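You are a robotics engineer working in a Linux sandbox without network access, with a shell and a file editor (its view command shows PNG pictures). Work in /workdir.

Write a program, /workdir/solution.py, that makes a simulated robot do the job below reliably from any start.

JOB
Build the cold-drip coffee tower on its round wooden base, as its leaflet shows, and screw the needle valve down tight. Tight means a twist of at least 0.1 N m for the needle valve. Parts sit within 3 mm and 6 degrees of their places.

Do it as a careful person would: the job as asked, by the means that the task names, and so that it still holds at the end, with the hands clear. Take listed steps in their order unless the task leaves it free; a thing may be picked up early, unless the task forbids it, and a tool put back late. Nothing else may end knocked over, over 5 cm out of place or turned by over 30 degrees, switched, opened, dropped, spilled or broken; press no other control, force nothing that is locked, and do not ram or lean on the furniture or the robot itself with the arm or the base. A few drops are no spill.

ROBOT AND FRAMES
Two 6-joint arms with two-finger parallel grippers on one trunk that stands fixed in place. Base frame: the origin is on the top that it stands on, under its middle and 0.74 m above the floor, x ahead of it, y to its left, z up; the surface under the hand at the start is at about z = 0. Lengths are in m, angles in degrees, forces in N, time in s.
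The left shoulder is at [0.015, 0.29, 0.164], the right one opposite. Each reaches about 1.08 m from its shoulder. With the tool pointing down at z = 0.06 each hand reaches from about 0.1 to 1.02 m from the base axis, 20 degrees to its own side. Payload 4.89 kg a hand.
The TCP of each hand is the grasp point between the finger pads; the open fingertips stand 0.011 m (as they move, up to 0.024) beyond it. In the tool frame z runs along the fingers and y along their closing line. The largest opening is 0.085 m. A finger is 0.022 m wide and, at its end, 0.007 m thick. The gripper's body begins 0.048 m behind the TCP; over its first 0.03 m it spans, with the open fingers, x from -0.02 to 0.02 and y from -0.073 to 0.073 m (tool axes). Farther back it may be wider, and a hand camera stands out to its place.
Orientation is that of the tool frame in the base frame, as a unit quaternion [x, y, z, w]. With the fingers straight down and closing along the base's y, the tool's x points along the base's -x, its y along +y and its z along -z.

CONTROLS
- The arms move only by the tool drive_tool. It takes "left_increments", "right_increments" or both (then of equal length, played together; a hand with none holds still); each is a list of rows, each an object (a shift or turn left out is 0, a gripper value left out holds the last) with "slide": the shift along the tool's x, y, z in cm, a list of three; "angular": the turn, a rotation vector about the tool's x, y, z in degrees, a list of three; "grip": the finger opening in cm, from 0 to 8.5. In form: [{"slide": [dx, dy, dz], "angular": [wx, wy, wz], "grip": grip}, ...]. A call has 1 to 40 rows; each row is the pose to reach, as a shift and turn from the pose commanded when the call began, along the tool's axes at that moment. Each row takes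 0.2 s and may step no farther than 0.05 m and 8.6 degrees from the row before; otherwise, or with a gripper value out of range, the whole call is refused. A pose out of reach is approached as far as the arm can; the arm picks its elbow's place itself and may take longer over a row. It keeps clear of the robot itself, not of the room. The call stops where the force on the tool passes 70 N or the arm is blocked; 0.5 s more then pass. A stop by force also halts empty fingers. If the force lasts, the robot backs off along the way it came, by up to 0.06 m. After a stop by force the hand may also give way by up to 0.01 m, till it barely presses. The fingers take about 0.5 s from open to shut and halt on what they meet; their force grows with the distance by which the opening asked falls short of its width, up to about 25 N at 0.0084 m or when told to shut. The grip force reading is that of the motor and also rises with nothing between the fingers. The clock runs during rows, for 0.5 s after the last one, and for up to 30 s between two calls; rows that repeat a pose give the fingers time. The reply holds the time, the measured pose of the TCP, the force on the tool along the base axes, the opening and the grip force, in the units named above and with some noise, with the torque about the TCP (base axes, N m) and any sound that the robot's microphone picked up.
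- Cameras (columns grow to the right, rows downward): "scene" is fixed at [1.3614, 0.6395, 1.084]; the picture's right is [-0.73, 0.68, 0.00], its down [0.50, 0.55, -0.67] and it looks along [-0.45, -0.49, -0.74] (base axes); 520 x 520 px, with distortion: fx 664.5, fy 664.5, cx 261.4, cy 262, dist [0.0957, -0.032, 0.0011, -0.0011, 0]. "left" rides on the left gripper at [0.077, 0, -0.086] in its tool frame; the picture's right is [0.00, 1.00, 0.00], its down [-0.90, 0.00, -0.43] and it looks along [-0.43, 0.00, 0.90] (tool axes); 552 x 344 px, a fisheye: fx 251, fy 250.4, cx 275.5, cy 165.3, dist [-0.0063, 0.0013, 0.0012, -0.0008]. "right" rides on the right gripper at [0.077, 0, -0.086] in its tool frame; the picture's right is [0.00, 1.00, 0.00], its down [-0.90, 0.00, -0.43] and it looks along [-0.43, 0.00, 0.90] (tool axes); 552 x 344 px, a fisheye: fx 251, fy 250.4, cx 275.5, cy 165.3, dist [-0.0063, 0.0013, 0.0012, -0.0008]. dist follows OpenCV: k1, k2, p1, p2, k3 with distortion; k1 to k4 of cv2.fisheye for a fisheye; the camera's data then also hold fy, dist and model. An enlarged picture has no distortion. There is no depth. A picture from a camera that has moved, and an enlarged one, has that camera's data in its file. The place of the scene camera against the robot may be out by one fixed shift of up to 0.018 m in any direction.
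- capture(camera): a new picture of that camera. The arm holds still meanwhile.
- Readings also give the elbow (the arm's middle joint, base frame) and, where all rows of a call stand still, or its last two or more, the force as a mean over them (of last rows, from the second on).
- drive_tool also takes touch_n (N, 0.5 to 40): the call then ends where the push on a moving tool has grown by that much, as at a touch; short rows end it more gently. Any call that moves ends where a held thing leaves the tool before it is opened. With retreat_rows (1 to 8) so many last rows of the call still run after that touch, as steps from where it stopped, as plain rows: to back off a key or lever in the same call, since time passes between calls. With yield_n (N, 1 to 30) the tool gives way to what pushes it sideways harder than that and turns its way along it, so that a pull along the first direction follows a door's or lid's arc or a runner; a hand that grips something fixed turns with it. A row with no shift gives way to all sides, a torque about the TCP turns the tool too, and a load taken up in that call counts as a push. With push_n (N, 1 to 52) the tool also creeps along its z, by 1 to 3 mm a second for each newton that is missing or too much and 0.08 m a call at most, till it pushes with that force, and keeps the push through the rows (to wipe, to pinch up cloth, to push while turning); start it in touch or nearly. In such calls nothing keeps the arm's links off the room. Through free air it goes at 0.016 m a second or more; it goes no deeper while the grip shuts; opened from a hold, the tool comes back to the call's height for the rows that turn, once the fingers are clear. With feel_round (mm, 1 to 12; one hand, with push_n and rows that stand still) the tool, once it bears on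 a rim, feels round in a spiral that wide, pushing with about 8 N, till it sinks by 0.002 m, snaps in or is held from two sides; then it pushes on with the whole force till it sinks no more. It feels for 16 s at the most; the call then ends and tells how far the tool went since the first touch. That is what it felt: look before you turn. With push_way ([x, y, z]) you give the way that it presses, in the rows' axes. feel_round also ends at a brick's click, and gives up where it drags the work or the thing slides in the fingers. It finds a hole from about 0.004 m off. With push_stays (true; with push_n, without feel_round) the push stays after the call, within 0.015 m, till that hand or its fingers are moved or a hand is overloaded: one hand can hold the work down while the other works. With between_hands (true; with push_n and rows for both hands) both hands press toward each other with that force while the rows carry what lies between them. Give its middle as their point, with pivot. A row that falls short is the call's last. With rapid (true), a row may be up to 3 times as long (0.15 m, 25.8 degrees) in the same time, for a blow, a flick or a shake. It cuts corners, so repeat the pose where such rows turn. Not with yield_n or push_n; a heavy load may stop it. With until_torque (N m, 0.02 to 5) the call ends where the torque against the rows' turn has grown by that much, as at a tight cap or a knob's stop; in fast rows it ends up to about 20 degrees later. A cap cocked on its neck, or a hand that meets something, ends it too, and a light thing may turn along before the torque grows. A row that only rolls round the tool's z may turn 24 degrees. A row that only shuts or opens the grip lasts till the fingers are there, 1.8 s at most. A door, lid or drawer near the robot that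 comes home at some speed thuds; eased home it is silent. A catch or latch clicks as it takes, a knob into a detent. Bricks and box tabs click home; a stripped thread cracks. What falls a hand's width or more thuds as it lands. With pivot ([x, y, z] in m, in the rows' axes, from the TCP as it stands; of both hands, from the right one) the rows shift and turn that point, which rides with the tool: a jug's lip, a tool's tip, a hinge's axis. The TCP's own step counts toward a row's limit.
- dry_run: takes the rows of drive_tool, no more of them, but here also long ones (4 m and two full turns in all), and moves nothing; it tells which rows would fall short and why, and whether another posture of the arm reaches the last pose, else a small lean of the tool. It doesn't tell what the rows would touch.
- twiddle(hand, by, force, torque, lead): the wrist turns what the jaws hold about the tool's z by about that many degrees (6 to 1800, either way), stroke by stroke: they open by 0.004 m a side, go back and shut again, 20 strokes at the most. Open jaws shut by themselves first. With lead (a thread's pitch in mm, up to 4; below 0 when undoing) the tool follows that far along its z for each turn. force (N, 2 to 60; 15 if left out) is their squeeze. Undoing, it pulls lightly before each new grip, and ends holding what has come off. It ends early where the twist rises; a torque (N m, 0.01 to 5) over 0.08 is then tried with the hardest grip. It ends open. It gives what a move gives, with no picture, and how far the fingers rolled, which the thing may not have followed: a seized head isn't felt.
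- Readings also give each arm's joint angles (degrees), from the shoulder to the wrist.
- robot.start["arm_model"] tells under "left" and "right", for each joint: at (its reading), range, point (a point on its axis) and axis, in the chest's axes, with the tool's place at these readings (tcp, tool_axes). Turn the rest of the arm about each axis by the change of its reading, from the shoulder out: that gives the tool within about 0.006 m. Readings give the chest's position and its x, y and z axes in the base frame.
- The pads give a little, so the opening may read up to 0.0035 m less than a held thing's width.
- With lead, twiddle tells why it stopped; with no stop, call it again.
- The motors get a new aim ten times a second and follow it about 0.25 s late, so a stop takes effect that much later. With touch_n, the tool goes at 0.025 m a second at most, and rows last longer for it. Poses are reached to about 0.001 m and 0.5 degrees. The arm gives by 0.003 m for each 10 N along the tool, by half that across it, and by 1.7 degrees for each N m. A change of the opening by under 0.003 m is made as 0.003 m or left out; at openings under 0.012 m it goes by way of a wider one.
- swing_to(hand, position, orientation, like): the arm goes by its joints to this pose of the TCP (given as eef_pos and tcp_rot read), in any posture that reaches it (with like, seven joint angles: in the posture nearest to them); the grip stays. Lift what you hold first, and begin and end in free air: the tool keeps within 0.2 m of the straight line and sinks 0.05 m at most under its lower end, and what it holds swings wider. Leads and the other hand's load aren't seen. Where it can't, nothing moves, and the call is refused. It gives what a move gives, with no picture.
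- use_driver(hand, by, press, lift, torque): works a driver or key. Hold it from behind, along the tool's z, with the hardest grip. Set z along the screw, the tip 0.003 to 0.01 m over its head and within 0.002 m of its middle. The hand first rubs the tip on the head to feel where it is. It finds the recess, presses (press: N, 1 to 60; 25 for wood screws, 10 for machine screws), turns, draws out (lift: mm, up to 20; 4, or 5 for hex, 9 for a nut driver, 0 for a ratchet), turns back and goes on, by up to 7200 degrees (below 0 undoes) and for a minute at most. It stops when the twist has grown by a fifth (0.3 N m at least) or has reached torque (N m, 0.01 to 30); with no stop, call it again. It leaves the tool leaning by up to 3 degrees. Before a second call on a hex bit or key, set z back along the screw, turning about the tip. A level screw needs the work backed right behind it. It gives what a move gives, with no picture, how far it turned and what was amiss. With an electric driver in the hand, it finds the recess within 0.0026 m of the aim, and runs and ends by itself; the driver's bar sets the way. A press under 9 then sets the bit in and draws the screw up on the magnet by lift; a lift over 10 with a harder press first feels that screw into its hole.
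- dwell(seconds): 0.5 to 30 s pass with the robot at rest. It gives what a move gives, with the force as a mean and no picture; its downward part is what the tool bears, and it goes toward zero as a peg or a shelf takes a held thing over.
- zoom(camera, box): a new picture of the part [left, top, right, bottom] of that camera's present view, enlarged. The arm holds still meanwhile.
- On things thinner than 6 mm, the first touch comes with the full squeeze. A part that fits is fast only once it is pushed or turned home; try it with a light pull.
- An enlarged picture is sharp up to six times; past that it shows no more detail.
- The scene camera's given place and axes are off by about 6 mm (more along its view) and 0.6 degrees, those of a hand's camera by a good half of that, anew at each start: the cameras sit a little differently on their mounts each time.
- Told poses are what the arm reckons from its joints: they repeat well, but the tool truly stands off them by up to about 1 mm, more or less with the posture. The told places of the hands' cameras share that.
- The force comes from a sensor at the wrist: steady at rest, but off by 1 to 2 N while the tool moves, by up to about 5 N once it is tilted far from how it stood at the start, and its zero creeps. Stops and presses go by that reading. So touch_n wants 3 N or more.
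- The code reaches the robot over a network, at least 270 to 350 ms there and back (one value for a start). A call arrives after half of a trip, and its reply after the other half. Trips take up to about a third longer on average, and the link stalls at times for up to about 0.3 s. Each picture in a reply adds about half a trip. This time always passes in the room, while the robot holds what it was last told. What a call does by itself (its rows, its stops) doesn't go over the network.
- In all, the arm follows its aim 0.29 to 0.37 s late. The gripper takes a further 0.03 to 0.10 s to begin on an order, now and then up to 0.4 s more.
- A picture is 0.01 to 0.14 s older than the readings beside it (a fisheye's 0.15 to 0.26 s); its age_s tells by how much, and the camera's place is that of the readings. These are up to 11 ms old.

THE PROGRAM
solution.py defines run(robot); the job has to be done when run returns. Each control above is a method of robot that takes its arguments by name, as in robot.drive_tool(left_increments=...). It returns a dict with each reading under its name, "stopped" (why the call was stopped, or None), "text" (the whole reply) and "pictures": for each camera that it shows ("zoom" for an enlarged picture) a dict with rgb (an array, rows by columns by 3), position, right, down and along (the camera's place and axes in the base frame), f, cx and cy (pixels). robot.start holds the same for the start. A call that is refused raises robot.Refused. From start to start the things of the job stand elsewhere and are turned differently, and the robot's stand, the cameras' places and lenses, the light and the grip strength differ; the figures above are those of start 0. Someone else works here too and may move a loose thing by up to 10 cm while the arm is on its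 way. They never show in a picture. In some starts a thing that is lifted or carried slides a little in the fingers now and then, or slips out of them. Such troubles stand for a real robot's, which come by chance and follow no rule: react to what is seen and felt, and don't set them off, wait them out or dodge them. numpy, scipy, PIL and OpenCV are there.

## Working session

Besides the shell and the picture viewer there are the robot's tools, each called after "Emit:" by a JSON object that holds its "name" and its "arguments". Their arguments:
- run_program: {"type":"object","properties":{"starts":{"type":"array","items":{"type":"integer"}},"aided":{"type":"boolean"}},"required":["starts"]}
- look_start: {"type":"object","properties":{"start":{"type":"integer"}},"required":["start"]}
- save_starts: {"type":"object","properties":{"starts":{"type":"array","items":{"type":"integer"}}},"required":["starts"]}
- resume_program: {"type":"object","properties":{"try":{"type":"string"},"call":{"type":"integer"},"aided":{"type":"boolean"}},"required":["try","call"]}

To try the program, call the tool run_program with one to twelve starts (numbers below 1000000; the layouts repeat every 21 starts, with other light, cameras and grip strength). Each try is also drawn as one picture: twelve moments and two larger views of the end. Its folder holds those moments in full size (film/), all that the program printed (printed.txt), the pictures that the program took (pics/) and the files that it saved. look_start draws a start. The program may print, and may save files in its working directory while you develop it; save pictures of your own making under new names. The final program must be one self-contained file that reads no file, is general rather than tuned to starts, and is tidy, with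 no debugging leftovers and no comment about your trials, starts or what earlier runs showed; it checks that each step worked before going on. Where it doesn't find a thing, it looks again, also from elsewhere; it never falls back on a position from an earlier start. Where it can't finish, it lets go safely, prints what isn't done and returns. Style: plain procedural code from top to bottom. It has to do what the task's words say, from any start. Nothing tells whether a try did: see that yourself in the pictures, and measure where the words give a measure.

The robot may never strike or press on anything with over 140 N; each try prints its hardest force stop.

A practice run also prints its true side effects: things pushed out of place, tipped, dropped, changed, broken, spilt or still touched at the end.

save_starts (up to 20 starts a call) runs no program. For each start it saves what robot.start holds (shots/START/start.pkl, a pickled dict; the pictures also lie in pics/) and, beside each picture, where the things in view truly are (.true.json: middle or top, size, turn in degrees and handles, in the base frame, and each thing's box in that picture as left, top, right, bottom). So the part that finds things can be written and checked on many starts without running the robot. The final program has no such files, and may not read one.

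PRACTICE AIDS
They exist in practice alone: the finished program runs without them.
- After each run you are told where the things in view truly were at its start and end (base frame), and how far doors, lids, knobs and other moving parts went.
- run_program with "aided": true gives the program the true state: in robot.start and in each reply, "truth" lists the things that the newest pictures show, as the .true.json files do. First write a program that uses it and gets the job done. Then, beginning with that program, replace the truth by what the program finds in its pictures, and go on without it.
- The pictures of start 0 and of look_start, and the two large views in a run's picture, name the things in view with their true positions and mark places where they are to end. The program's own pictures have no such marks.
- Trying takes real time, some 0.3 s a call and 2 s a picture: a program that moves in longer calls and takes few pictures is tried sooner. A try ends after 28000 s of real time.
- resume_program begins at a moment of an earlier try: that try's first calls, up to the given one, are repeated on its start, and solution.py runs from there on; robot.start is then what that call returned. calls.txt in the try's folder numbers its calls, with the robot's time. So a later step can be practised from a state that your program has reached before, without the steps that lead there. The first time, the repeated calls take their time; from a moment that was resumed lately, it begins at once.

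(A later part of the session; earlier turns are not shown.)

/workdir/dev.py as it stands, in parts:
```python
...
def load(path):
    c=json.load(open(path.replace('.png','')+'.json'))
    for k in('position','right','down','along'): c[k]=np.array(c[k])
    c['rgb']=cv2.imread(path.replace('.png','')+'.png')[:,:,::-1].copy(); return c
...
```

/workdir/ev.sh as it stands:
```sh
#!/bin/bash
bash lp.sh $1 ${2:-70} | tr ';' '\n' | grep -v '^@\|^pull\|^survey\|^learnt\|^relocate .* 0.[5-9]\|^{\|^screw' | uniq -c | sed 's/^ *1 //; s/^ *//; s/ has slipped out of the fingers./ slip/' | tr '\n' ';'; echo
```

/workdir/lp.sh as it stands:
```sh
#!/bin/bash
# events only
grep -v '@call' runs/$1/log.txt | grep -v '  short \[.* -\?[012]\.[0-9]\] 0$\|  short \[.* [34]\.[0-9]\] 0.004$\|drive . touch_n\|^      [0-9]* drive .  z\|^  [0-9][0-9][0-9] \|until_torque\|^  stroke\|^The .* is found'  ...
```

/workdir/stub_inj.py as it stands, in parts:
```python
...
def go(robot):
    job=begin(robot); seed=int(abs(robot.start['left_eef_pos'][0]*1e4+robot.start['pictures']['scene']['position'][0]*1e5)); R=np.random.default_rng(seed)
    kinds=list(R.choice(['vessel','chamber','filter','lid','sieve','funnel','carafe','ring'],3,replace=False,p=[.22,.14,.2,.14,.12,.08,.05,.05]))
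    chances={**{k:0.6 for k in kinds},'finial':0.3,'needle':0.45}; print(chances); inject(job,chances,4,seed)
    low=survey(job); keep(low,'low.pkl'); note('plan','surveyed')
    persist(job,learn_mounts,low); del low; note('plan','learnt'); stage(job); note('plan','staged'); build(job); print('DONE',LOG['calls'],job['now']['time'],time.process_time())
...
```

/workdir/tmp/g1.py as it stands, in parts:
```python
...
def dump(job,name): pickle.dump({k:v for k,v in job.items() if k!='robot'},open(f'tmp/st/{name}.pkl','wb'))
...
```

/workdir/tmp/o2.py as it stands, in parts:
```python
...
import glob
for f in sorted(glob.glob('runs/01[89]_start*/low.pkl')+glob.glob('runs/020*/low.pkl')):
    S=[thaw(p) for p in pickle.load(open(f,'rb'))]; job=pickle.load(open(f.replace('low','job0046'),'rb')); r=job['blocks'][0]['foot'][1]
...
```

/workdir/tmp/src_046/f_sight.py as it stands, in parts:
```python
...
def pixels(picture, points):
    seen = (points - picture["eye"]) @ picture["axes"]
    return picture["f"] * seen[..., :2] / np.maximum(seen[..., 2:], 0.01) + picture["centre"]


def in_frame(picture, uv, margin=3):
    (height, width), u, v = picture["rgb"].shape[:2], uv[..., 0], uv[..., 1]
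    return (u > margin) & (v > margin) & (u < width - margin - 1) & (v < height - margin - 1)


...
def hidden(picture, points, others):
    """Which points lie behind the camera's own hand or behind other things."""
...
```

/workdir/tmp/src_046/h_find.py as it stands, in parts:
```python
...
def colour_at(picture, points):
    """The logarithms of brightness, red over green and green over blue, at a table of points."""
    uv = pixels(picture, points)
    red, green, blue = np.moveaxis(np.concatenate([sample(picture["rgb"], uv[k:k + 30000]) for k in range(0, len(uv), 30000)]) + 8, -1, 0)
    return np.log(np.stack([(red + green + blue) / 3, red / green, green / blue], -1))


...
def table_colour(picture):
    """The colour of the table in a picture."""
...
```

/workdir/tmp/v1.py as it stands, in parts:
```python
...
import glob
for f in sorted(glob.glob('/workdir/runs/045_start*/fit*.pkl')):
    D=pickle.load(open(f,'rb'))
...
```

View /workdir/tmp/m.png

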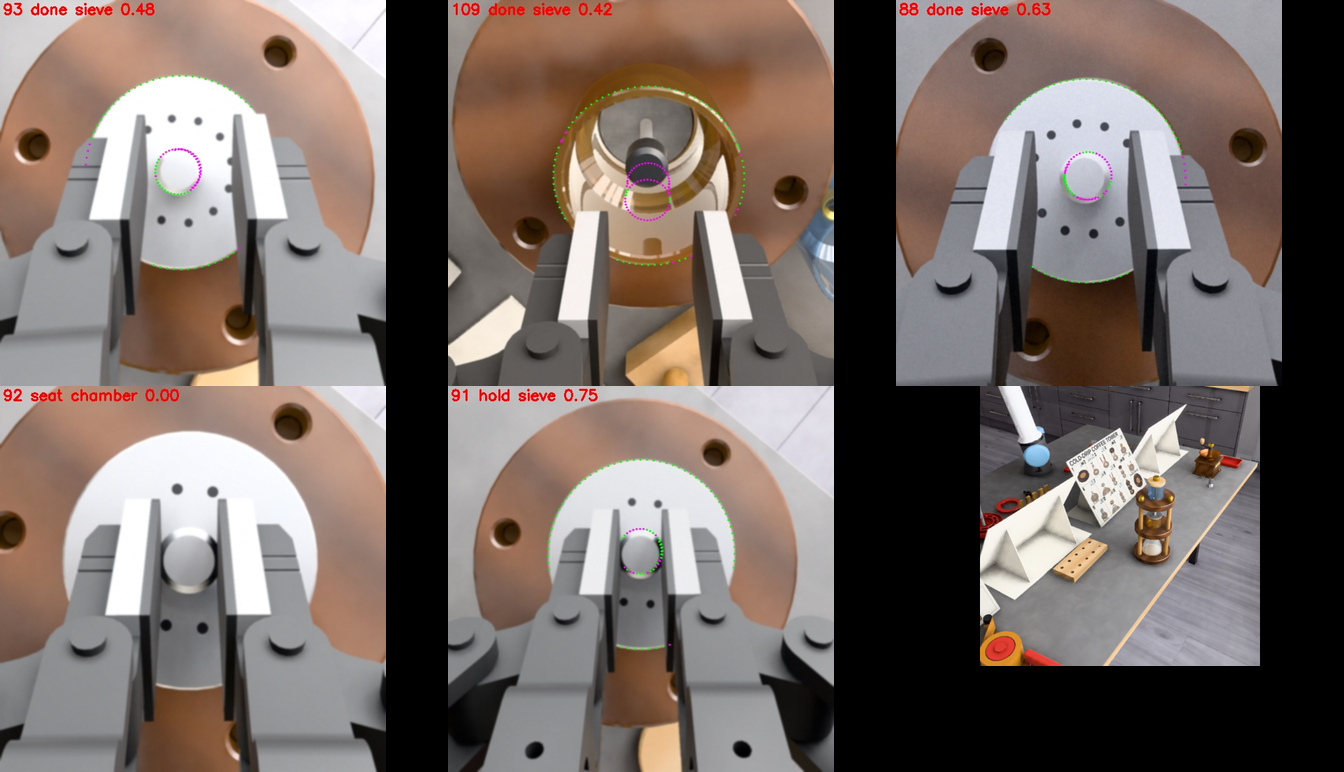

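```bash
cd /workdir && cat > tmp/c1.py <<'E'
import sys,glob; sys.path.insert(0,'/workdir')
from devvis import *
import collections
def share(picture,thing,others,table):
    (r,z),limits=COLOURS[thing['kind']]
    around=np.arange(24)*2*np.pi/24
    spots=np.c_[r*np.cos(around),r*np.sin(around),z+0*around]*MM@thing['axes'].T+thing['foot']
    shown=in_frame(picture,pixels(picture,spots))&~hidden(picture,spots,others)
    c=colour_at(picture,spots[None])[0]-table
    ok=((c>np.array(limits)[:,0])&(c<np.array(limits)[:,1]))
    return (ok[shown].all(-1).mean() if shown.any() else -1),(ok[shown][:,1:].all(-1).mean() if shown.any() else -1),shown.sum(),np.median(c[shown],0) if shown.any() else np.zeros(3)
out=collections.defaultdict(list)
for d in sorted(glob.glob('/workdir/runs/04[4-7]_*')):
    try: low=pickle.load(open(d+'/low.pkl','rb'))
    except Exception: continue
    table={h:np.median([table_colour(p) for p in low if p['hand']==h],0) for h in SIDE}
    for f in sorted(glob.glob(d+'/fit*.pkl')):
        D=pickle.load(open(f,'rb'))
        if D['tag'] in('done','look'):
            t=D['fit']; p=D['picture']
        elif D['tag']=='examine' and D['options']:
            t=D['options'][0]; p=D['pictures'][0]
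        else: continue
        if t['kind'] not in COLOURS: continue
        p.pop('table',None)
        out[t['kind'],D['tag']].append((f[14:].replace('_start','/').replace('/fit',':')[:-4],t.get('agree',0),*share(p,t,D['others'],table[p['hand']])))
pickle.dump(dict(out),open('/workdir/tmp/c1.pkl','wb'))
np.set_printoptions(precision=2,suppress=True)
for k,L in sorted(out.items()):
    s=np.array([l[2] for l in L]); s2=np.array([l[3] for l in L]); 
    print(k,len(L),'all3',np.percentile(s,[0,5,20,50]),'hue',np.percentile(s2,[0,5,20,50]),'vis',np.percentile([l[4] for l in L],[0,50]))
for k in (('sieve','done'),('sieve','examine')):
    for l in out[k]: print(k,l[0],round(l[1],2),round(l[2],2),round(l[3],2),l[4],l[5])
E
time ./py tmp/c1.py
```

```text
('base', 'examine') 1 all3 [1. 1. 1. 1.] hue [1. 1. 1. 1.] vis [24. 24.]
('base', 'look') 2 all3 [1. 1. 1. 1.] hue [1. 1. 1. 1.] vis [24. 24.]
('carafe', 'done') 21 all3 [0. 0. 0. 0.] hue [0. 0. 0. 0.] vis [24. 24.]
('carafe', 'examine') 3 all3 [-1.  -0.8 -0.2  1. ] hue [-1.  -0.8 -0.2  1. ] vis [ 0. 24.]
('carafe', 'look') 24 all3 [0.54 1.   1.   1.  ] hue [1. 1. 1. 1.] vis [24. 24.]
('chamber', 'done') 19 all3 [0.58 0.58 0.61 0.67] hue [0.58 0.58 0.62 0.67] vis [24. 24.]
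('chamber', 'examine') 7 all3 [0.88 0.91 1.   1.  ] hue [0.88 0.91 1.   1.  ] vis [24. 24.]
('chamber', 'look') 37 all3 [0.   0.74 0.92 0.96] hue [0.   0.74 0.92 1.  ] vis [24. 24.]
('filter', 'done') 19 all3 [0. 0. 0. 0.] hue [0.79 0.87 0.92 0.96] vis [15. 24.]
('filter', 'examine') 5 all3 [0.75 0.76 0.78 1.  ] hue [1. 1. 1. 1.] vis [24. 24.]
('filter', 'look') 66 all3 [0.38 0.54 0.71 0.76] hue [0.83 0.92 0.96 1.  ] vis [12. 24.]
('finial', 'done') 50 all3 [0.42 0.48 0.62 0.71] hue [0.67 0.71 0.71 0.75] vis [24. 24.]
('finial', 'examine') 18 all3 [-1.   -1.    0.18  0.67] hue [-1.   -1.    0.18  0.67] vis [ 0. 24.]
('finial', 'look') 196 all3 [-1.    0.    0.67  0.75] hue [-1.    0.    0.67  0.75] vis [ 0. 24.]
('funnel', 'done') 22 all3 [1. 1. 1. 1.] hue [1. 1. 1. 1.] vis [24. 24.]
('funnel', 'examine') 6 all3 [-1.   -0.53  0.88  1.  ] hue [-1.   -0.53  0.88  1.  ] vis [ 0. 24.]
('funnel', 'look') 80 all3 [0.71 1.   1.   1.  ] hue [0.71 1.   1.   1.  ] vis [ 4. 24.]
('lid', 'done') 14 all3 [1. 1. 1. 1.] hue [1. 1. 1. 1.] vis [24. 24.]
('lid', 'examine') 3 all3 [-1.  -0.8 -0.2  1. ] hue [-1.  -0.8 -0.2  1. ] vis [ 0. 24.]
('lid', 'look') 64 all3 [0.53 1.   1.   1.  ] hue [1. 1. 1. 1.] vis [ 8. 24.]
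('needle', 'done') 23 all3 [0. 1. 1. 1.] hue [0. 1. 1. 1.] vis [24. 24.]
('needle', 'examine') 20 all3 [0.29 0.29 0.53 0.96] hue [0.29 0.29 0.53 1.  ] vis [24. 24.]
('needle', 'look') 140 all3 [-1.    0.    0.83  1.  ] hue [-1.  0.  1.  1.] vis [ 0. 24.]
('post', 'done') 117 all3 [0.33 0.67 0.75 0.92] hue [0.75 0.88 0.96 1.  ] vis [24. 24.]
('post', 'look') 117 all3 [0.71 0.83 0.92 1.  ] hue [0.92 1.   1.   1.  ] vis [24. 24.]
('ring', 'done') 37 all3 [0.57 0.78 0.87 1.  ] hue [0.62 0.78 0.9  1.  ] vis [20. 20.]
('ring', 'examine') 11 all3 [1. 1. 1. 1.] hue [1. 1. 1. 1.] vis [11. 24.]
('ring', 'look') 54 all3 [0.43 0.69 0.85 0.95] hue [0.43 0.69 0.9  1.  ] vis [19. 21.]
('sieve', 'done') 18 all3 [0.5  0.93 1.   1.  ] hue [0.65 0.95 1.   1.  ] vis [10.  12.5]
('sieve', 'examine') 5 all3 [0.  0.2 0.8 1. ] hue [0.  0.2 0.8 1. ] vis [24. 24.]
('sieve', 'look') 128 all3 [0.   0.93 1.   1.  ] hue [0.   0.97 1.   1.  ] vis [ 9. 20.]
('vessel', 'done') 15 all3 [0.33 0.48 0.62 0.75] hue [0.58 0.61 0.75 0.83] vis [24. 24.]
('vessel', 'examine') 3 all3 [0.88 0.89 0.93 1.  ] hue [0.88 0.89 0.93 1.  ] vis [24. 24.]
('vessel', 'look') 44 all3 [0.46 0.51 0.75 0.88] hue [0.46 0.51 0.77 0.88] vis [22. 24.]
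('sieve', 'done') 044/22:075 0 1.0 1.0 14 [ 0.19 -0.02 -0.02]
('sieve', 'done') 044/36:093 0 1.0 1.0 14 [ 0.22 -0.02 -0.02]
('sieve', 'done') 044/39:103 0 1.0 1.0 12 [ 0.39 -0.02 -0.03]
('sieve', 'done') 044/40:106 0 1.0 1.0 12 [ 0.37 -0.02 -0.02]
('sieve', 'done') 045/23:067 0 1.0 1.0 11 [ 0.29 -0.01 -0.02]
('sieve', 'done') 045/24:072 0 1.0 1.0 20 [ 0.09 -0.01 -0.02]
('sieve', 'done') 045/30:084 0 1.0 1.0 15 [ 0.28 -0.02 -0.02]
('sieve', 'done') 046/22:088 0 1.0 1.0 15 [ 0.17 -0.01 -0.02]
('sieve', 'done') 046/26:069 0 1.0 1.0 11 [ 0.21 -0.02 -0.02]
('sieve', 'done') 046/30:069 0 1.0 1.0 14 [ 0.27 -0.02 -0.03]
('sieve', 'done') 046/32:075 0 1.0 1.0 12 [ 0.38 -0.02 -0.01]
('sieve', 'done') 046/39:090 0 1.0 1.0 12 [ 0.32 -0.02 -0.03]
('sieve', 'done') 046/40:098 0 1.0 1.0 12 [ 0.33 -0.02 -0.02]
('sieve', 'done') 047/48:109 0 0.5 0.65 20 [-0.05  0.02  0.05]
('sieve', 'done') 047/50:093 0 1.0 1.0 11 [ 0.36 -0.02  0.  ]
('sieve', 'done') 047/52:088 0 1.0 1.0 10 [ 0.44 -0.02 -0.02]
('sieve', 'done') 047/57:139 0 1.0 1.0 13 [ 0.21 -0.01 -0.02]
('sieve', 'done') 047/58:167 0 1.0 1.0 19 [-0.01 -0.01 -0.02]
('sieve', 'examine') 045/23:063 0.69 1.0 1.0 24 [ 0.25 -0.01 -0.02]
('sieve', 'examine') 046/22:018 0.58 1.0 1.0 24 [ 0.4  -0.01 -0.02]
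('sieve', 'examine') 047/48:105 0.45 0.0 0.0 24 [-0.46  0.24  0.5 ]
('sieve', 'examine') 047/52:084 0.6 1.0 1.0 24 [ 0.37 -0.02 -0.01]
('sieve', 'examine') 047/58:163 0.57 1.0 1.0 24 [ 0.16 -0.   -0.01]
real	0m12.460s
user	0m2.956s
sys	0m2.413s
```

```bash
cd /workdir && grep -E " hold |^  short| mount " runs/047_start58/log.txt | cut -c1-110 | head -70; cat > tmp/s1.py <<'E'
import glob,re,numpy as np,collections
out=collections.defaultdict(list)
for d in sorted(glob.glob('/workdir/runs/04[4-7]_*')):
    dz=0;k=None;R=[]
    for l in open(d+'/log.txt'):
        if l.startswith('plan take'): dz=0
        m=re.search(r'hold (\w+) agree (\S+) view \S+ d=\[(.*?)\]',l)
        if m: k=m[1]; dz+=float(m[3].split()[2])
        m=re.match(r'  short \[(.*?)\] (\S+)',l)
        if m and k: R.append((dz,float(m[1].split()[2])-1000*float(m[2]))); out[k].append(R[-1])
    R=np.array(R)
    if len(R): print(d[14:],len(R),'median dz %.1f short %.1f'%tuple(np.median(R,0)),'short-dz pct',np.round(np.percentile(R[:,1]-R[:,0],[5,50,95]),1))
for k,R in out.items():
    R=np.array(R); print(k,len(R),np.round(np.percentile(R[:,0],[5,25,50,75,95]),1),np.round(np.percentile(R[:,1],[5,25,50,75,95]),1),np.round(np.percentile(R[:,1]-R[:,0],[5,25,50,75,95]),1))
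E
./py tmp/s1.py
```

```text
  001 mount base agree 0.61 view 1.00 d=[0.6 1.0 3.1] rot=[0.0 0.0 0.0] at [870.7 143.5 3.1]
  002 mount base agree 0.60 view 1.00 d=[-0.6 -1.6 2.8] rot=[0.0 0.0 -0.0] at [869.4 140.8 2.8]
  003 mount base agree 0.59 view 1.00 d=[1.7 -0.5 2.9] rot=[0.0 0.0 0.1] at [871.7 141.9 2.9]
  008 hold vessel agree 0.65 view 0.97 d=[0.3 0.0 0.4] rot=[0.6 -0.1 0.1] at [770.8 260.6 34.1]
  short [0.3 0.1 0.5] 0
  011 hold finial agree 0.75 view 0.84 d=[-1.3 -0.4 2.6] rot=[-0.5 0.4 0.2] at [767.9 -270.8 37.4]
  short [0.5 0.2 3.1] 0
  012 hold finial agree 0.78 view 0.81 d=[-0.3 -0.3 0.6] rot=[-0.3 0.1 0.1] at [769.2 -270.3 34.0]
  short [0.2 -0.3 3.5] 0
  013 hold finial agree 0.77 view 0.83 d=[0.2 0.1 -0.1] rot=[-0.2 0.2 0.1] at [769.9 -269.9 33.5]
  short [1.6 0.1 3.4] 0
  014 hold finial agree 0.76 view 0.84 d=[-0.2 0.0 0.4] rot=[-0.3 -0.0 0.1] at [770.8 -269.7 34.6]
  short [-0.3 1.5 3.9] 0
  015 hold finial agree 0.77 view 0.82 d=[-0.2 -0.2 0.0] rot=[-0.1 0.1 0.0] at [769.4 -270.3 33.8]
  short [-1.2 -0.2 3.8] 0
  016 hold finial agree 0.75 view 0.86 d=[0.1 0.2 -0.3] rot=[-0.1 0.0 0.0] at [769.8 -270.8 33.5]
  short [0.0 -1.0 3.6] 0
  017 hold finial agree 0.77 view 0.86 d=[0.2 0.1 -0.2] rot=[0.1 0.2 0.0] at [770.0 -269.3 33.0]
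  short [3.4 -0.2 3.3] 0
  018 hold finial agree 0.76 view 0.82 d=[-0.2 -0.3 0.4] rot=[0.0 0.0 -0.0] at [769.9 -269.8 34.2]
  short [1.7 2.2 3.6] 0
  019 hold finial agree 0.76 view 0.84 d=[0.1 0.1 -0.1] rot=[-0.0 -0.1 -0.0] at [769.6 -269.6 34.1]
  short [-1.0 2.2 3.8] 0
  020 hold finial agree 0.75 view 0.81 d=[0.2 -0.4 -0.1] rot=[0.0 -0.0 -0.0] at [769.4 -270.1 33.1]
  short [-2.3 0.0 3.7] 0
  021 hold finial agree 0.76 view 0.82 d=[-0.2 0.2 -0.0] rot=[0.0 0.1 0.0] at [769.5 -269.5 33.6]
  short [-1.2 -3.0 3.6] 0
  022 hold finial agree 0.77 view 0.85 d=[0.1 0.3 -0.0] rot=[0.1 0.0 -0.0] at [769.4 -270.6 33.7]
  short [1.8 -2.2 3.6] 0
  023 hold finial agree 0.77 view 0.83 d=[-0.1 -0.1 0.1] rot=[0.1 -0.0 -0.0] at [771.1 -272.0 34.0]
  024 hold finial agree 0.75 view 0.82 d=[0.1 -0.2 0.1] rot=[0.1 -0.0 -0.0] at [841.2 -96.2 33.6]
  short [0.6 -0.2 3.7] 0
  025 hold finial agree 0.73 view 0.83 d=[0.1 0.2 -0.5] rot=[0.1 -0.1 -0.0] at [841.1 -96.1 33.3]
  032 hold finial agree 0.75 view 0.88 d=[-1.6 -0.2 2.8] rot=[0.2 -0.3 -0.0] at [756.0 359.6 37.2]
  short [0.5 -0.0 3.0] 0
  033 hold finial agree 0.73 view 0.83 d=[-0.4 0.3 0.4] rot=[0.1 0.0 -0.0] at [759.9 360.3 34.2]
  short [0.2 0.2 3.7] 0
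  034 hold finial agree 0.73 view 0.87 d=[-0.0 -0.4 -0.4] rot=[-0.2 0.3 -0.0] at [759.7 359.9 32.9]
  short [1.8 0.0 3.1] 0
  035 hold finial agree 0.74 view 0.89 d=[0.3 0.2 0.2] rot=[0.1 0.1 -0.0] at [760.0 359.4 34.0]
  short [0.1 2.2 3.3] 0
  036 hold finial agree 0.74 view 0.86 d=[-0.5 0.1 0.3] rot=[-0.1 0.2 -0.0] at [759.0 360.3 33.8]
  short [-1.0 0.1 3.6] 0
  037 hold finial agree 0.73 view 0.89 d=[0.2 -0.5 -0.2] rot=[-0.0 0.1 -0.0] at [759.5 359.1 33.0]
  short [0.7 -1.8 3.1] 0
  038 hold finial agree 0.72 view 0.86 d=[-0.3 0.2 -0.1] rot=[0.1 0.0 -0.0] at [759.3 360.4 33.7]
  short [3.6 0.5 3.3] 0
  039 hold finial agree 0.75 view 0.87 d=[0.3 0.1 -0.1] rot=[0.0 0.1 -0.0] at [760.4 360.3 33.6]
  short [1.5 2.5 3.0] 0
  042 hold needle agree 0.72 view 0.90 d=[0.4 -0.5 0.8] rot=[-0.7 -0.3 0.1] at [781.8 -1.2 40.5]
  short [-0.0 0.4 1.2] 0
  046 hold needle agree 0.72 view 0.89 d=[1.0 0.1 1.0] rot=[-0.1 -1.1 0.1] at [834.8 6.9 39.5]
  049 hold needle agree 0.71 view 0.90 d=[1.2 0.6 -0.4] rot=[0.1 -0.0 0.0] at [826.9 23.8 39.3]
  052 hold needle agree 0.72 view 0.89 d=[-1.0 0.7 0.7] rot=[0.1 0.1 -0.0] at [813.9 41.2 38.8]
  055 hold needle agree 0.65 view 0.89 d=[-1.0 -0.1 -0.1] rot=[-0.1 0.1 -0.0] at [782.5 -0.1 40.1]
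  short [-0.2 -0.0 1.4] 0
  059 hold finial agree 0.72 view 0.85 d=[-1.7 0.3 2.1] rot=[0.1 0.5 -0.1] at [758.7 80.8 37.4]
  short [0.1 -0.1 2.1] 0
  065 hold needle agree 0.65 view 0.81 d=[8.4 2.7 11.4] rot=[-2.4 37.1 -2.5] at [757.0 -228.4 48.6]
  066 hold needle agree 0.70 view 0.80 d=[1.7 0.6 -3.8] rot=[-0.2 0.9 -0.0] at [758.7 -227.8 44.8]
  067 hold needle agree 0.73 view 0.78 d=[-1.7 0.7 0.6] rot=[-1.7 -1.4 -0.5] at [766.5 -408.0 37.2]
  short [0.4 0.4 -1.9] 0
  076 hold needle agree 0.78 view 0.95 d=[-0.5 -0.2 1.1] rot=[0.8 0.3 -0.4] at [747.1 -468.4 38.2]
  short [0.5 -0.2 2.1] 0
  079 hold needle agree 0.67 view 0.89 d=[-0.5 -1.7 4.9] rot=[-0.1 -0.5 -0.6] at [903.5 -125.7 43.3]
  080 hold needle agree 0.64 view 0.89 d=[0.6 0.1 -0.2] rot=[0.0 -0.2 -0.2] at [904.3 -124.0 39.1]
  083 hold needle agree 0.65 view 0.89 d=[-0.1 0.3 -0.1] rot=[0.1 0.0 0.0] at [891.2 -143.6 38.6]
  086 hold needle agree 0.70 view 0.89 d=[-0.3 -0.6 0.1] rot=[-0.1 0.1 0.1] at [877.9 -159.2 39.3]
  089 hold needle agree 0.74 view 0.89 d=[-0.2 -0.2 -0.1] rot=[-0.4 0.4 0.2] at [891.9 -151.7 38.8]
  090 hold needle agree 0.75 view 0.88 d=[-0.6 -0.6 0.9] rot=[-0.2 0.1 0.0] at [748.1 -379.3 37.7]
044_start22 20 median dz -1.5 short -1.2 short-dz pct [-0.9  0.4  2.1]
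044_start36 28 median dz -0.2 short -0.4 short-dz pct [-2.2  0.2  1.3]
044_start39 26 median dz -1.2 short -0.9 short-dz pct [-3.6  0.3  1.7]
044_start40 28 median dz -0.8 short -0.5 short-dz pct [-1.1  0.2  2.5]
045_start23 28 median dz -0.6 short -0.6 short-dz pct [-1.3  0.1  0.6]
045_start24 66 median dz -3.1 short 14.8 short-dz pct [-0.6 17.9 18.1]
045_start26 13 median dz -1.1 short -0.3 short-dz pct [-0.7  0.5  9. ]
045_start30 24 median dz -1.8 short -1.5 short-dz pct [-0.8  0.3  1.8]
045_start35 57 median dz 1.2 short 9.0 short-dz pct [-0.5  7.4  9.3]
046_start22 27 median dz -1.6 short -1.1 short-dz pct [-0.9  0.5  2.1]
046_start26 20 median dz -1.2 short -0.7 short-dz pct [-0.9  0.1  1.4]
046_start30 23 median dz -1.9 short -1.2 short-dz pct [-0.8  0.5  1.4]
046_start32 25 median dz -1.6 short -1.0 short-dz pct [-1.4  0.4  3.1]
046_start39 25 median dz -1.2 short -1.2 short-dz pct [-1.1  0.4  1.8]
046_start40 27 median dz -0.8 short -0.5 short-dz pct [-1.1  0.1  0.9]
047_start48 29 median dz -0.1 short -0.1 short-dz pct [-1.9 -0.   1.1]
047_start50 28 median dz -0.8 short -0.6 short-dz pct [-0.9  0.3  5.2]
047_start52 26 median dz -0.5 short -0.2 short-dz pct [-0.8  0.   0.7]
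047_start57 35 median dz -1.4 short -0.8 short-dz pct [-0.8  0.7 17. ]
047_start58 61 median dz 3.0 short 3.1 short-dz pct [-2.8  0.3  6.4]
047_start59 8 median dz -0.0 short 0.0 short-dz pct [-0.7 -0.2  0.6]
finial 103 [-1.4 -0.6  0.2  2.5  3.3] [-1.4 -0.4  0.   1.2  3.7] [-1.9 -0.4  0.2  0.4  1.3]
sieve 30 [-3.2 -2.2 -1.1  0.   2.7] [-2.3 -1.6 -1.3 -0.4  4.5] [-1.5 -0.6  0.3  1.3  5.2]
carafe 21 [-1.9 -1.5 -1.1 -0.8  1.5] [-2.7 -2.5 -2.1 -1.6 -0.5] [-2.3 -1.  -0.9 -0.8 -0.5]
funnel 25 [-2.  -1.2 -0.6  0.2  3. ] [-2.3 -2.1 -1.5 -0.6  7.9] [-1.9 -1.  -0.8 -0.4  5.1]
post 127 [-2.2 -1.6 -1.1 -0.8 -0.1] [-1.5 -1.  -0.6 -0.1  6. ] [0.2 0.4 0.5 0.7 7.5]
ring 96 [-1.1 -0.2  0.7  2.   3.6] [-0.8 -0.1  4.2  9.2 10.2] [-0.3  0.   2.4  7.7  9.1]
chamber 24 [-6.9 -2.2 -1.6 -0.8  0.2] [-3.  -1.9 -1.2 -0.7 -0.1] [-0.4 -0.   0.1  0.6  5.5]
filter 25 [-1.9 -1.4 -0.8 -0.2  0.2] [-1.4 -0.3  0.   0.2  0.6] [-0.8  0.   0.8  1.4  1.9]
lid 24 [-2.  -1.6 -1.2 -0.4  1.2] [-2.2 -1.9 -1.4 -0.4  0.7] [-0.8 -0.5 -0.2 -0.   0.3]
needle 128 [-3.5 -3.2 -1.9 -0.7  2.6] [-2.2 -1.1  1.2 14.9 15.4] [-2.5 -0.1  1.8 17.9 18.1]
vessel 21 [-4.3 -3.7 -3.3 -2.5 -1.4] [-3.3 -2.8 -2.4 -2.3 -0.8] [0.1 0.3 0.6 1.  1.8]
```

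```bash
cd /workdir && grep -nE "short \[.* 1[0-9]\.[0-9]\]" runs/04[67]_*/log.txt | cut -c1-100 | head -20; bash ev.sh 047_start57 | cut -c1-150 | head -90
```

```text
runs/047_start48/log.txt:293:  short [-0.7 0.0 14.9] 0
runs/047_start50/log.txt:260:  short [0.0 0.3 13.9] 0.014
runs/047_start57/log.txt:165:  short [0.0 -0.2 15.3] 0
runs/047_start57/log.txt:171:  short [1.7 0.0 15.5] 0
runs/047_start57/log.txt:177:  short [-0.6 1.6 15.7] 0
runs/047_start57/log.txt:183:  short [-1.7 -0.0 15.7] 0
runs/047_start57/log.txt:189:  short [0.2 -1.6 15.6] 0
runs/047_start57/log.txt:195:  short [3.1 0.7 15.8] 0
runs/047_start57/log.txt:201:  short [0.7 3.4 15.4] 0
runs/047_start57/log.txt:207:  short [-0.8 2.7 15.7] 0
runs/047_start58/log.txt:698:  short [1.7 2.5 11.7] 0
runs/047_start58/log.txt:706:  short [-1.2 2.2 12.8] 0
INJECTED finial [891 225 47] @ 123;!! the finial slip;search finial 1 [905.2 192.5 9.5] [0.2 1 0] 0.6616;take finial merit=0.488 hand=left turn=171 wi
```

```bash
cd /workdir && cat src/b_arm.py | sed -n 1,84p | grep -n "def \|^[A-Z_]* =" ; cat src/e_move.py
```

```text
4:JOINT_LIMITS = np.array([[-100, 100], [-60, 105], [14, 155], [-60, 265], [15, 165], [-172, 172]], float)
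5:CAMERA_IN_TOOL = np.array([0.077, 0.0, -0.086])
8:def tool_axes(heading, lean):
16:def joints_for(hand, p, axes):
36:def arm_at(hand, q):
61:def fingertip(opening):
66:def gripper_balls(opening):

# ---------------------------------------------------------------- moving

def ask(job, control, **arguments):
    """Call one of the robot's controls, keep its readings, and follow what the hands hold."""
    try:
        reply = getattr(job["robot"], control)(**arguments)
    except job["robot"].Refused as refusal:
        raise Trouble(f"the robot has refused a call: {refusal}")
    job["now"].update({k: v for k, v in reply.items() if k.startswith(("left_", "right_", "time"))})
    for hand, held in job["held"].items():
        if held is not None:
            p, axes = tcp(job, hand)
            held["foot"], held["axes"] = p + axes @ held["in_hand"][0], axes @ held["in_hand"][1]
            if job["now"][hand + "_grip_width"] < 0.5 * held["pinch"] or "left the tool" in (reply["stopped"] or ""):
                held["lost"], job["held"][hand], job["aim"][hand] = True, None, (p, axes)
                raise Trouble(f"the {held['kind']} has slipped out of the fingers")
    return reply


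def tcp(job, hand):
    """The measured place and axes of a hand."""
    now = job["now"]
    return np.array(now[hand + "_eef_pos"]), Rotation.from_quat(now[hand + "_tcp_rot"]).as_matrix()


def angle_between(a, b):
    """The angle (degrees) between two orientations."""
    return np.degrees(np.arccos(np.clip((np.sum(a * b, (-2, -1)) - 1) / 2, -1, 1)))


def play(job, hand, poses, grip=None, **options):
    """Drive through TCP poses, one row each; ends early where the robot stops."""
    for first in range(0, len(poses), 40):
        p0, axes0 = job["aim"][hand]
        rows = [{"slide": (100 * (p - p0) @ axes0).tolist(),
                 "angular": Rotation.from_matrix(axes0.T @ axes).as_rotvec(degrees=True).tolist()}
                for p, axes in poses[first:first + 40]]
        if grip is not None:
            rows[0]["grip"] = float(np.clip(100 * grip, 0, 8.5))
        reply = ask(job, "drive_tool", **{hand + "_increments": rows}, **options)
        job["aim"][hand] = poses[first:first + 40][-1]
        if "out of reach" in reply["text"]:
            reply["stopped"] = reply["stopped"] or "out of reach"
        if reply["stopped"] or "push_n" in options or "yield_n" in options:
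            job["aim"][hand] = tcp(job, hand)
            if reply["stopped"]:
                break
    return reply


def straight(start, goal, step=0.03):
    """TCP poses along a straight line, the start left out."""
    (p0, axes0), (p1, axes1) = start, goal
    turn = Rotation.from_matrix(axes0.T @ axes1).as_rotvec()
    count = int(max(np.linalg.norm(p1 - p0) / step, np.degrees(np.linalg.norm(turn)) / 7) + 0.999) or 1
    return [(p0 + (p1 - p0) * t, axes0 @ Rotation.from_rotvec(turn * t).as_matrix()) for t in np.arange(1, count + 1) / count]


def slide(job, hand, p, axes=None, step=0.03, rest=0, **options):
    """Move the TCP in a straight line."""
    poses = straight(job["aim"][hand], (np.array(p, float), job["aim"][hand][1] if axes is None else axes), step)
    return play(job, hand, poses + poses[-1:] * rest, **options)


def set_grip(job, hand, opening):
    return play(job, hand, [job["aim"][hand]], grip=opening)


def travel(job, hand, p, axes, grip=None):
    """Take a hand to a pose by a way that is clear of everything known."""
    goal, job["goal"] = joints_for(hand, p, axes)[0], (hand, p, axes)
    route = None if np.isnan(goal).any() else find_route(job, hand, goal, hand_balls(job, hand, grip))
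    if route is None:
        raise Trouble(f"no clear way for the {hand} hand")
    q = np.vstack([between(a, b, 0.1) for a, b in zip(route, route[1:])])
    places, turns = arm_at(hand, q)[:2]
    # A part is carried slowly, so that it does not roll far if it slips.
    steps = 0.042 if job["held"][hand] is None else [0.014, 0.014, 0.025]
    length = np.r_[0, np.cumsum(np.maximum(np.linalg.norm(np.diff(places, axis=0) / steps, axis=1),
                                           angle_between(turns[1:], turns[:-1]) / 7.4))]
    count = int(length[-1]) + 2
    pace = np.cumsum(np.r_[0.6, np.ones(count - 2), 0.4])
    picks = np.searchsorted(length, pace / pace[-1] * length[-1])[:-1]
    wait = [job["aim"][hand]] * (3 if grip is not None and abs(grip - job["now"][hand + "_grip_width"]) > 0.01 else 0)
    reply = play(job, hand, wait + [(places[k], turns[k]) for k in picks] + [(np.array(p, float), axes)] * 2, grip=grip)
    if reply["stopped"]:
        raise Trouble(f"the {hand} arm was stopped on its way")
    job["aim"][hand] = tcp(job, hand)
```

```bash
cd /workdir && sed -n 85,222p runs/047_start57/log.txt | grep -v "@call" | grep -vE "drive . +z=|touch$" | cut -c1-170
```

```text
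  short [0.2 -0.1 -0.4] 0
  TRUTH @141 finial now at [743 333 9]
  028 look finial agree 0.69 view 0.82 d=[1.2 0.1 -0.6] rot=[-0.0 -0.0 1.3] at [734.4 318.4 8.4]
plan take needle merit=0.0308 hand=left number=10 turn=140 width=0.022 opening=0.036 lean=-30 style=0
  029 look needle agree 0.56 view 1.00 d=[0.0 -0.1 -0.3] rot=[-0.3 0.4 -0.0] at [781.4 97.0 5.5]
      147 drive l touch_n z=110.1 F=[-0.8 -0.4 0.2] M=[0.06 -0.12 -0.03] w=36.5 g=0 
plan pull vessel left [0.2] [140.0] [-12.0] [-52.0 -30.0]
INJECTED needle [930 185 93] @ 152
Trying again, because the needle has slipped out of the fingers.
  030 suspects needle @154 0.71/0.9[850 22 8]z0.1 0.32/0.8[1058 207 8]z0.1 0.22/1.0[990 226 45]z1.0
  031 examine needle @158 0.66/1.0[849 21 8]z0.1 0.66/1.0[849 21 8]z0.1 0.66/1.0[849 21 8]z0.1
  search needle 1 [849.2 21.5 7.5] [0.3 0.9 0.1] 0.6572
The needle is found, fallen over.
plan take needle merit=0.47 hand=left number=77 turn=171 width=0.022 opening=0.036 lean=-65 style=2
  032 look needle agree 0.64 view 1.00 d=[0.0 -2.0 -1.4] rot=[-0.0 -0.0 0.1] at [833.7 -22.4 1.5]
      162 drive l touch_n z=31.4 F=[-0.2 0.7 -0.3] M=[-0.07 -0.02 0.05] w=36.5 g=0 
INJECTED needle [915 69 45] @ 166
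Trying again, because the needle has slipped out of the fingers.
  033 suspects needle @168 0.55/1.0[883 56 8]z0.1 0.38/1.0[892 46 8]z0.1 0.19/0.9[823 100 8]z0.1
  034 examine needle @172 0.61/1.0[883 56 8]z0.1 0.61/1.0[883 56 8]z0.1 0.61/1.0[883 56 8]z0.1
  search needle 1 [883.0 55.7 7.7] [-0.8 0.6 0.1] 0.6112
The needle is found, fallen over.
plan relocate needle 0.4939 [900.0 45.4 3.0] [0.0 1.0 0.1]
plan take needle merit=0.702 hand=left number=73 turn=180 width=0.022 opening=0.036 lean=-85 style=2
  035 look needle agree 0.56 view 1.00 d=[0.9 -0.5 -1.4] rot=[-0.0 -0.0 -0.2] at [921.1 30.4 1.6]
      176 drive l touch_n z=29.6 F=[-0.5 -0.3 0.5] M=[0.07 -0.08 0.03] w=35.9 g=0 
  036 hold needle agree 0.62 view 0.92 d=[0.6 -3.2 -2.4] rot=[0.2 -4.7 -0.1] at [900.4 42.7 34.2]
      183 drive l touch_n z=29.1 F=[0.2 -0.1 0.1] M=[0.05 0.04 0.03] w=21.6 g=27 
  short [0.6 0.1 -2.5] 0
  037 look needle agree 0.62 view 1.00 d=[1.4 0.3 -1.5] rot=[-0.0 -0.0 -0.4] at [901.4 45.7 1.5]
plan take needle merit=0.449 hand=left number=79 turn=8.54 width=0.022 opening=0.036 lean=-55 style=2
  038 look needle agree 0.57 view 1.00 d=[-0.9 -2.5 -0.6] rot=[-0.0 0.0 -0.3] at [900.3 44.5 2.4]
      190 drive l touch_n z=30.2 F=[-0.3 0.5 -0.3] M=[-0.06 -0.01 0.05] w=36.5 g=0 
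INJECTED needle [885 116 43] @ 194
Trying again, because the needle has slipped out of the fingers.
  039 suspects needle @196 0.64/0.9[764 141 8]z0.1 0.49/0.5[803 74 8]z0.1 0.39/0.7[803 96 8]z0.1
  040 examine needle @200 0.66/0.9[764 142 8]z0.1 0.66/0.9[764 142 8]z0.1 0.66/0.9[764 142 8]z0.1
  search needle 1 [764.0 142.2 7.7] [0.9 -0.3 0.1] 0.6573
The needle is found, fallen over.
plan relocate needle 0.4685 [900.0 45.4 3.0] [0.0 1.0 0.1]
plan take needle merit=0.201 hand=left turn=180 opening=0.021 lean=-80 style=9
  041 look needle agree 0.66 view 0.61 d=[2.4 -0.1 -6.9] rot=[-0.0 -0.0 -0.6] at [723.9 155.8 -3.8]
      204 drive l touch_n z=28.4 F=[-1.0 1.1 0.8] M=[-0.12 -0.19 0.09] w=20.8 g=0 
  TRUTH @206 base now at [793 230 10]
  042 hold needle agree 0.44 view 0.11 d=[2.1 2.6 -1.1] rot=[0.8 0.2 0.0] at [902.7 47.1 35.8]
  short [-0.2 0.1 0.2] 0
  043 look needle agree 0.48 view 0.85 d=[7.3 -9.0 -5.9] rot=[-0.0 0.0 21.2] at [907.3 36.4 -2.9]
plan take needle merit=0.469 hand=left number=79 turn=0.223 width=0.022 opening=0.036 lean=-55 style=2
  044 look needle agree 0.59 view 1.00 d=[-2.5 9.8 -1.2] rot=[-0.0 0.0 0.1] at [905.2 45.1 1.8]
Trying again, because the needle has moved.
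plan take needle merit=0.344 hand=left number=85 turn=180 width=0.022 opening=0.036 lean=50 style=2
  045 look needle agree 0.61 view 1.00 d=[-1.1 0.1 -2.3] rot=[-0.0 -0.0 -0.2] at [903.4 46.8 0.7]
      220 drive l touch_n z=30.7 F=[-1.0 0.3 -0.5] M=[-0.03 -0.11 0.11] w=35.9 g=0 
  046 hold needle agree 0.79 view 0.97 d=[-5.0 -2.4 -1.6] rot=[3.2 0.3 -2.2] at [776.2 94.9 39.1]
  047 hold needle agree 0.76 view 0.98 d=[-0.1 -0.2 0.1] rot=[-0.0 0.0 -0.0] at [781.8 97.8 39.6]
  048 seat socket agree 0.00 view 0.00 d=[0.0 0.0 0.0] rot=[0.0 0.0 0.0] at [781.4 97.3 22.5]
  short [0.0 -0.2 15.3] 0
  049 hold needle agree 0.78 view 0.98 d=[0.2 -0.0 0.0] rot=[-0.0 -0.1 0.2] at [781.3 97.4 39.5]
  050 seat socket agree 0.00 view 0.00 d=[0.0 0.0 0.0] rot=[0.0 0.0 0.0] at [781.4 97.3 22.5]
  short [1.7 0.0 15.5] 0
  051 hold needle agree 0.74 view 0.97 d=[-0.2 -0.0 0.3] rot=[-0.1 -0.1 0.2] at [782.0 97.7 39.6]
  052 seat socket agree 0.00 view 0.00 d=[0.0 0.0 0.0] rot=[0.0 0.0 0.0] at [781.4 97.3 22.5]
  short [-0.6 1.6 15.7] 0
  053 hold needle agree 0.76 view 0.98 d=[0.5 0.1 -0.2] rot=[-0.0 -0.0 0.0] at [782.0 96.8 39.5]
  054 seat socket agree 0.00 view 0.00 d=[0.0 0.0 0.0] rot=[0.0 0.0 0.0] at [781.4 97.3 22.5]
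  short [-1.7 -0.0 15.7] 0
  055 hold needle agree 0.80 view 0.98 d=[0.0 -0.0 0.0] rot=[0.1 -0.1 0.0] at [780.8 97.0 39.2]
  056 seat socket agree 0.00 view 0.00 d=[0.0 0.0 0.0] rot=[0.0 0.0 0.0] at [781.4 97.3 22.5]
  short [0.2 -1.6 15.6] 0
  057 hold needle agree 0.79 view 0.98 d=[0.5 0.5 0.2] rot=[0.1 -0.3 0.3] at [781.3 97.8 39.4]
  058 seat socket agree 0.00 view 0.00 d=[0.0 0.0 0.0] rot=[0.0 0.0 0.0] at [781.4 97.3 22.5]
  short [3.1 0.7 15.8] 0
  059 hold needle agree 0.77 view 0.98 d=[-0.1 -0.1 -0.3] rot=[-0.1 0.0 0.1] at [781.3 96.7 39.1]
  060 seat socket agree 0.00 view 0.00 d=[0.0 0.0 0.0] rot=[0.0 0.0 0.0] at [781.4 97.3 22.5]
  short [0.7 3.4 15.4] 0
  061 hold needle agree 0.80 view 0.98 d=[0.6 0.2 0.2] rot=[0.0 -0.1 0.1] at [781.4 96.9 40.1]
  062 seat socket agree 0.00 view 0.00 d=[0.0 0.0 0.0] rot=[0.0 0.0 0.0] at [781.4 97.3 22.5]
  short [-0.8 2.7 15.7] 0
  063 hold needle agree 0.80 view 0.99 d=[0.3 0.0 -0.3] rot=[0.0 -0.1 0.1] at [780.3 97.7 39.7]
  064 seat socket agree 0.00 view 0.00 d=[0.0 0.0 0.0] rot=[0.0 0.0 0.0] at [781.4 97.3 22.5]
  short [-2.2 -0.5 -1.0] 0
  065 look needle agree 0.66 view 0.84 d=[-2.5 -1.3 0.0] rot=[-3.5 1.5 0.0] at [779.0 95.9 5.8]
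plan take needle merit=0.0611 hand=left number=22 turn=0 width=0.022 opening=0.036 lean=30 style=0
  066 look needle agree 0.64 view 0.87 d=[-0.0 0.1 -0.5] rot=[-0.4 0.3 -0.0] at [778.9 95.9 5.3]
      309 drive l touch_n z=109.0 F=[-0.6 0.1 0.2] M=[0.04 -0.09 0.07] w=35.6 g=0 
plan pull vessel left [0.1] [320.0] [12.0] [-60.6 -35.0]
  067 hold needle agree 0.75 view 0.93 d=[0.8 -0.1 -0.6] rot=[-0.0 -0.8 0.4] at [979.2 -2.1 87.2]
  068 look vessel agree 0.52 view 0.98 d=[1.9 -3.1 -1.8] rot=[0.0 0.0 0.0] at [1015.6 15.4 -1.8]
```

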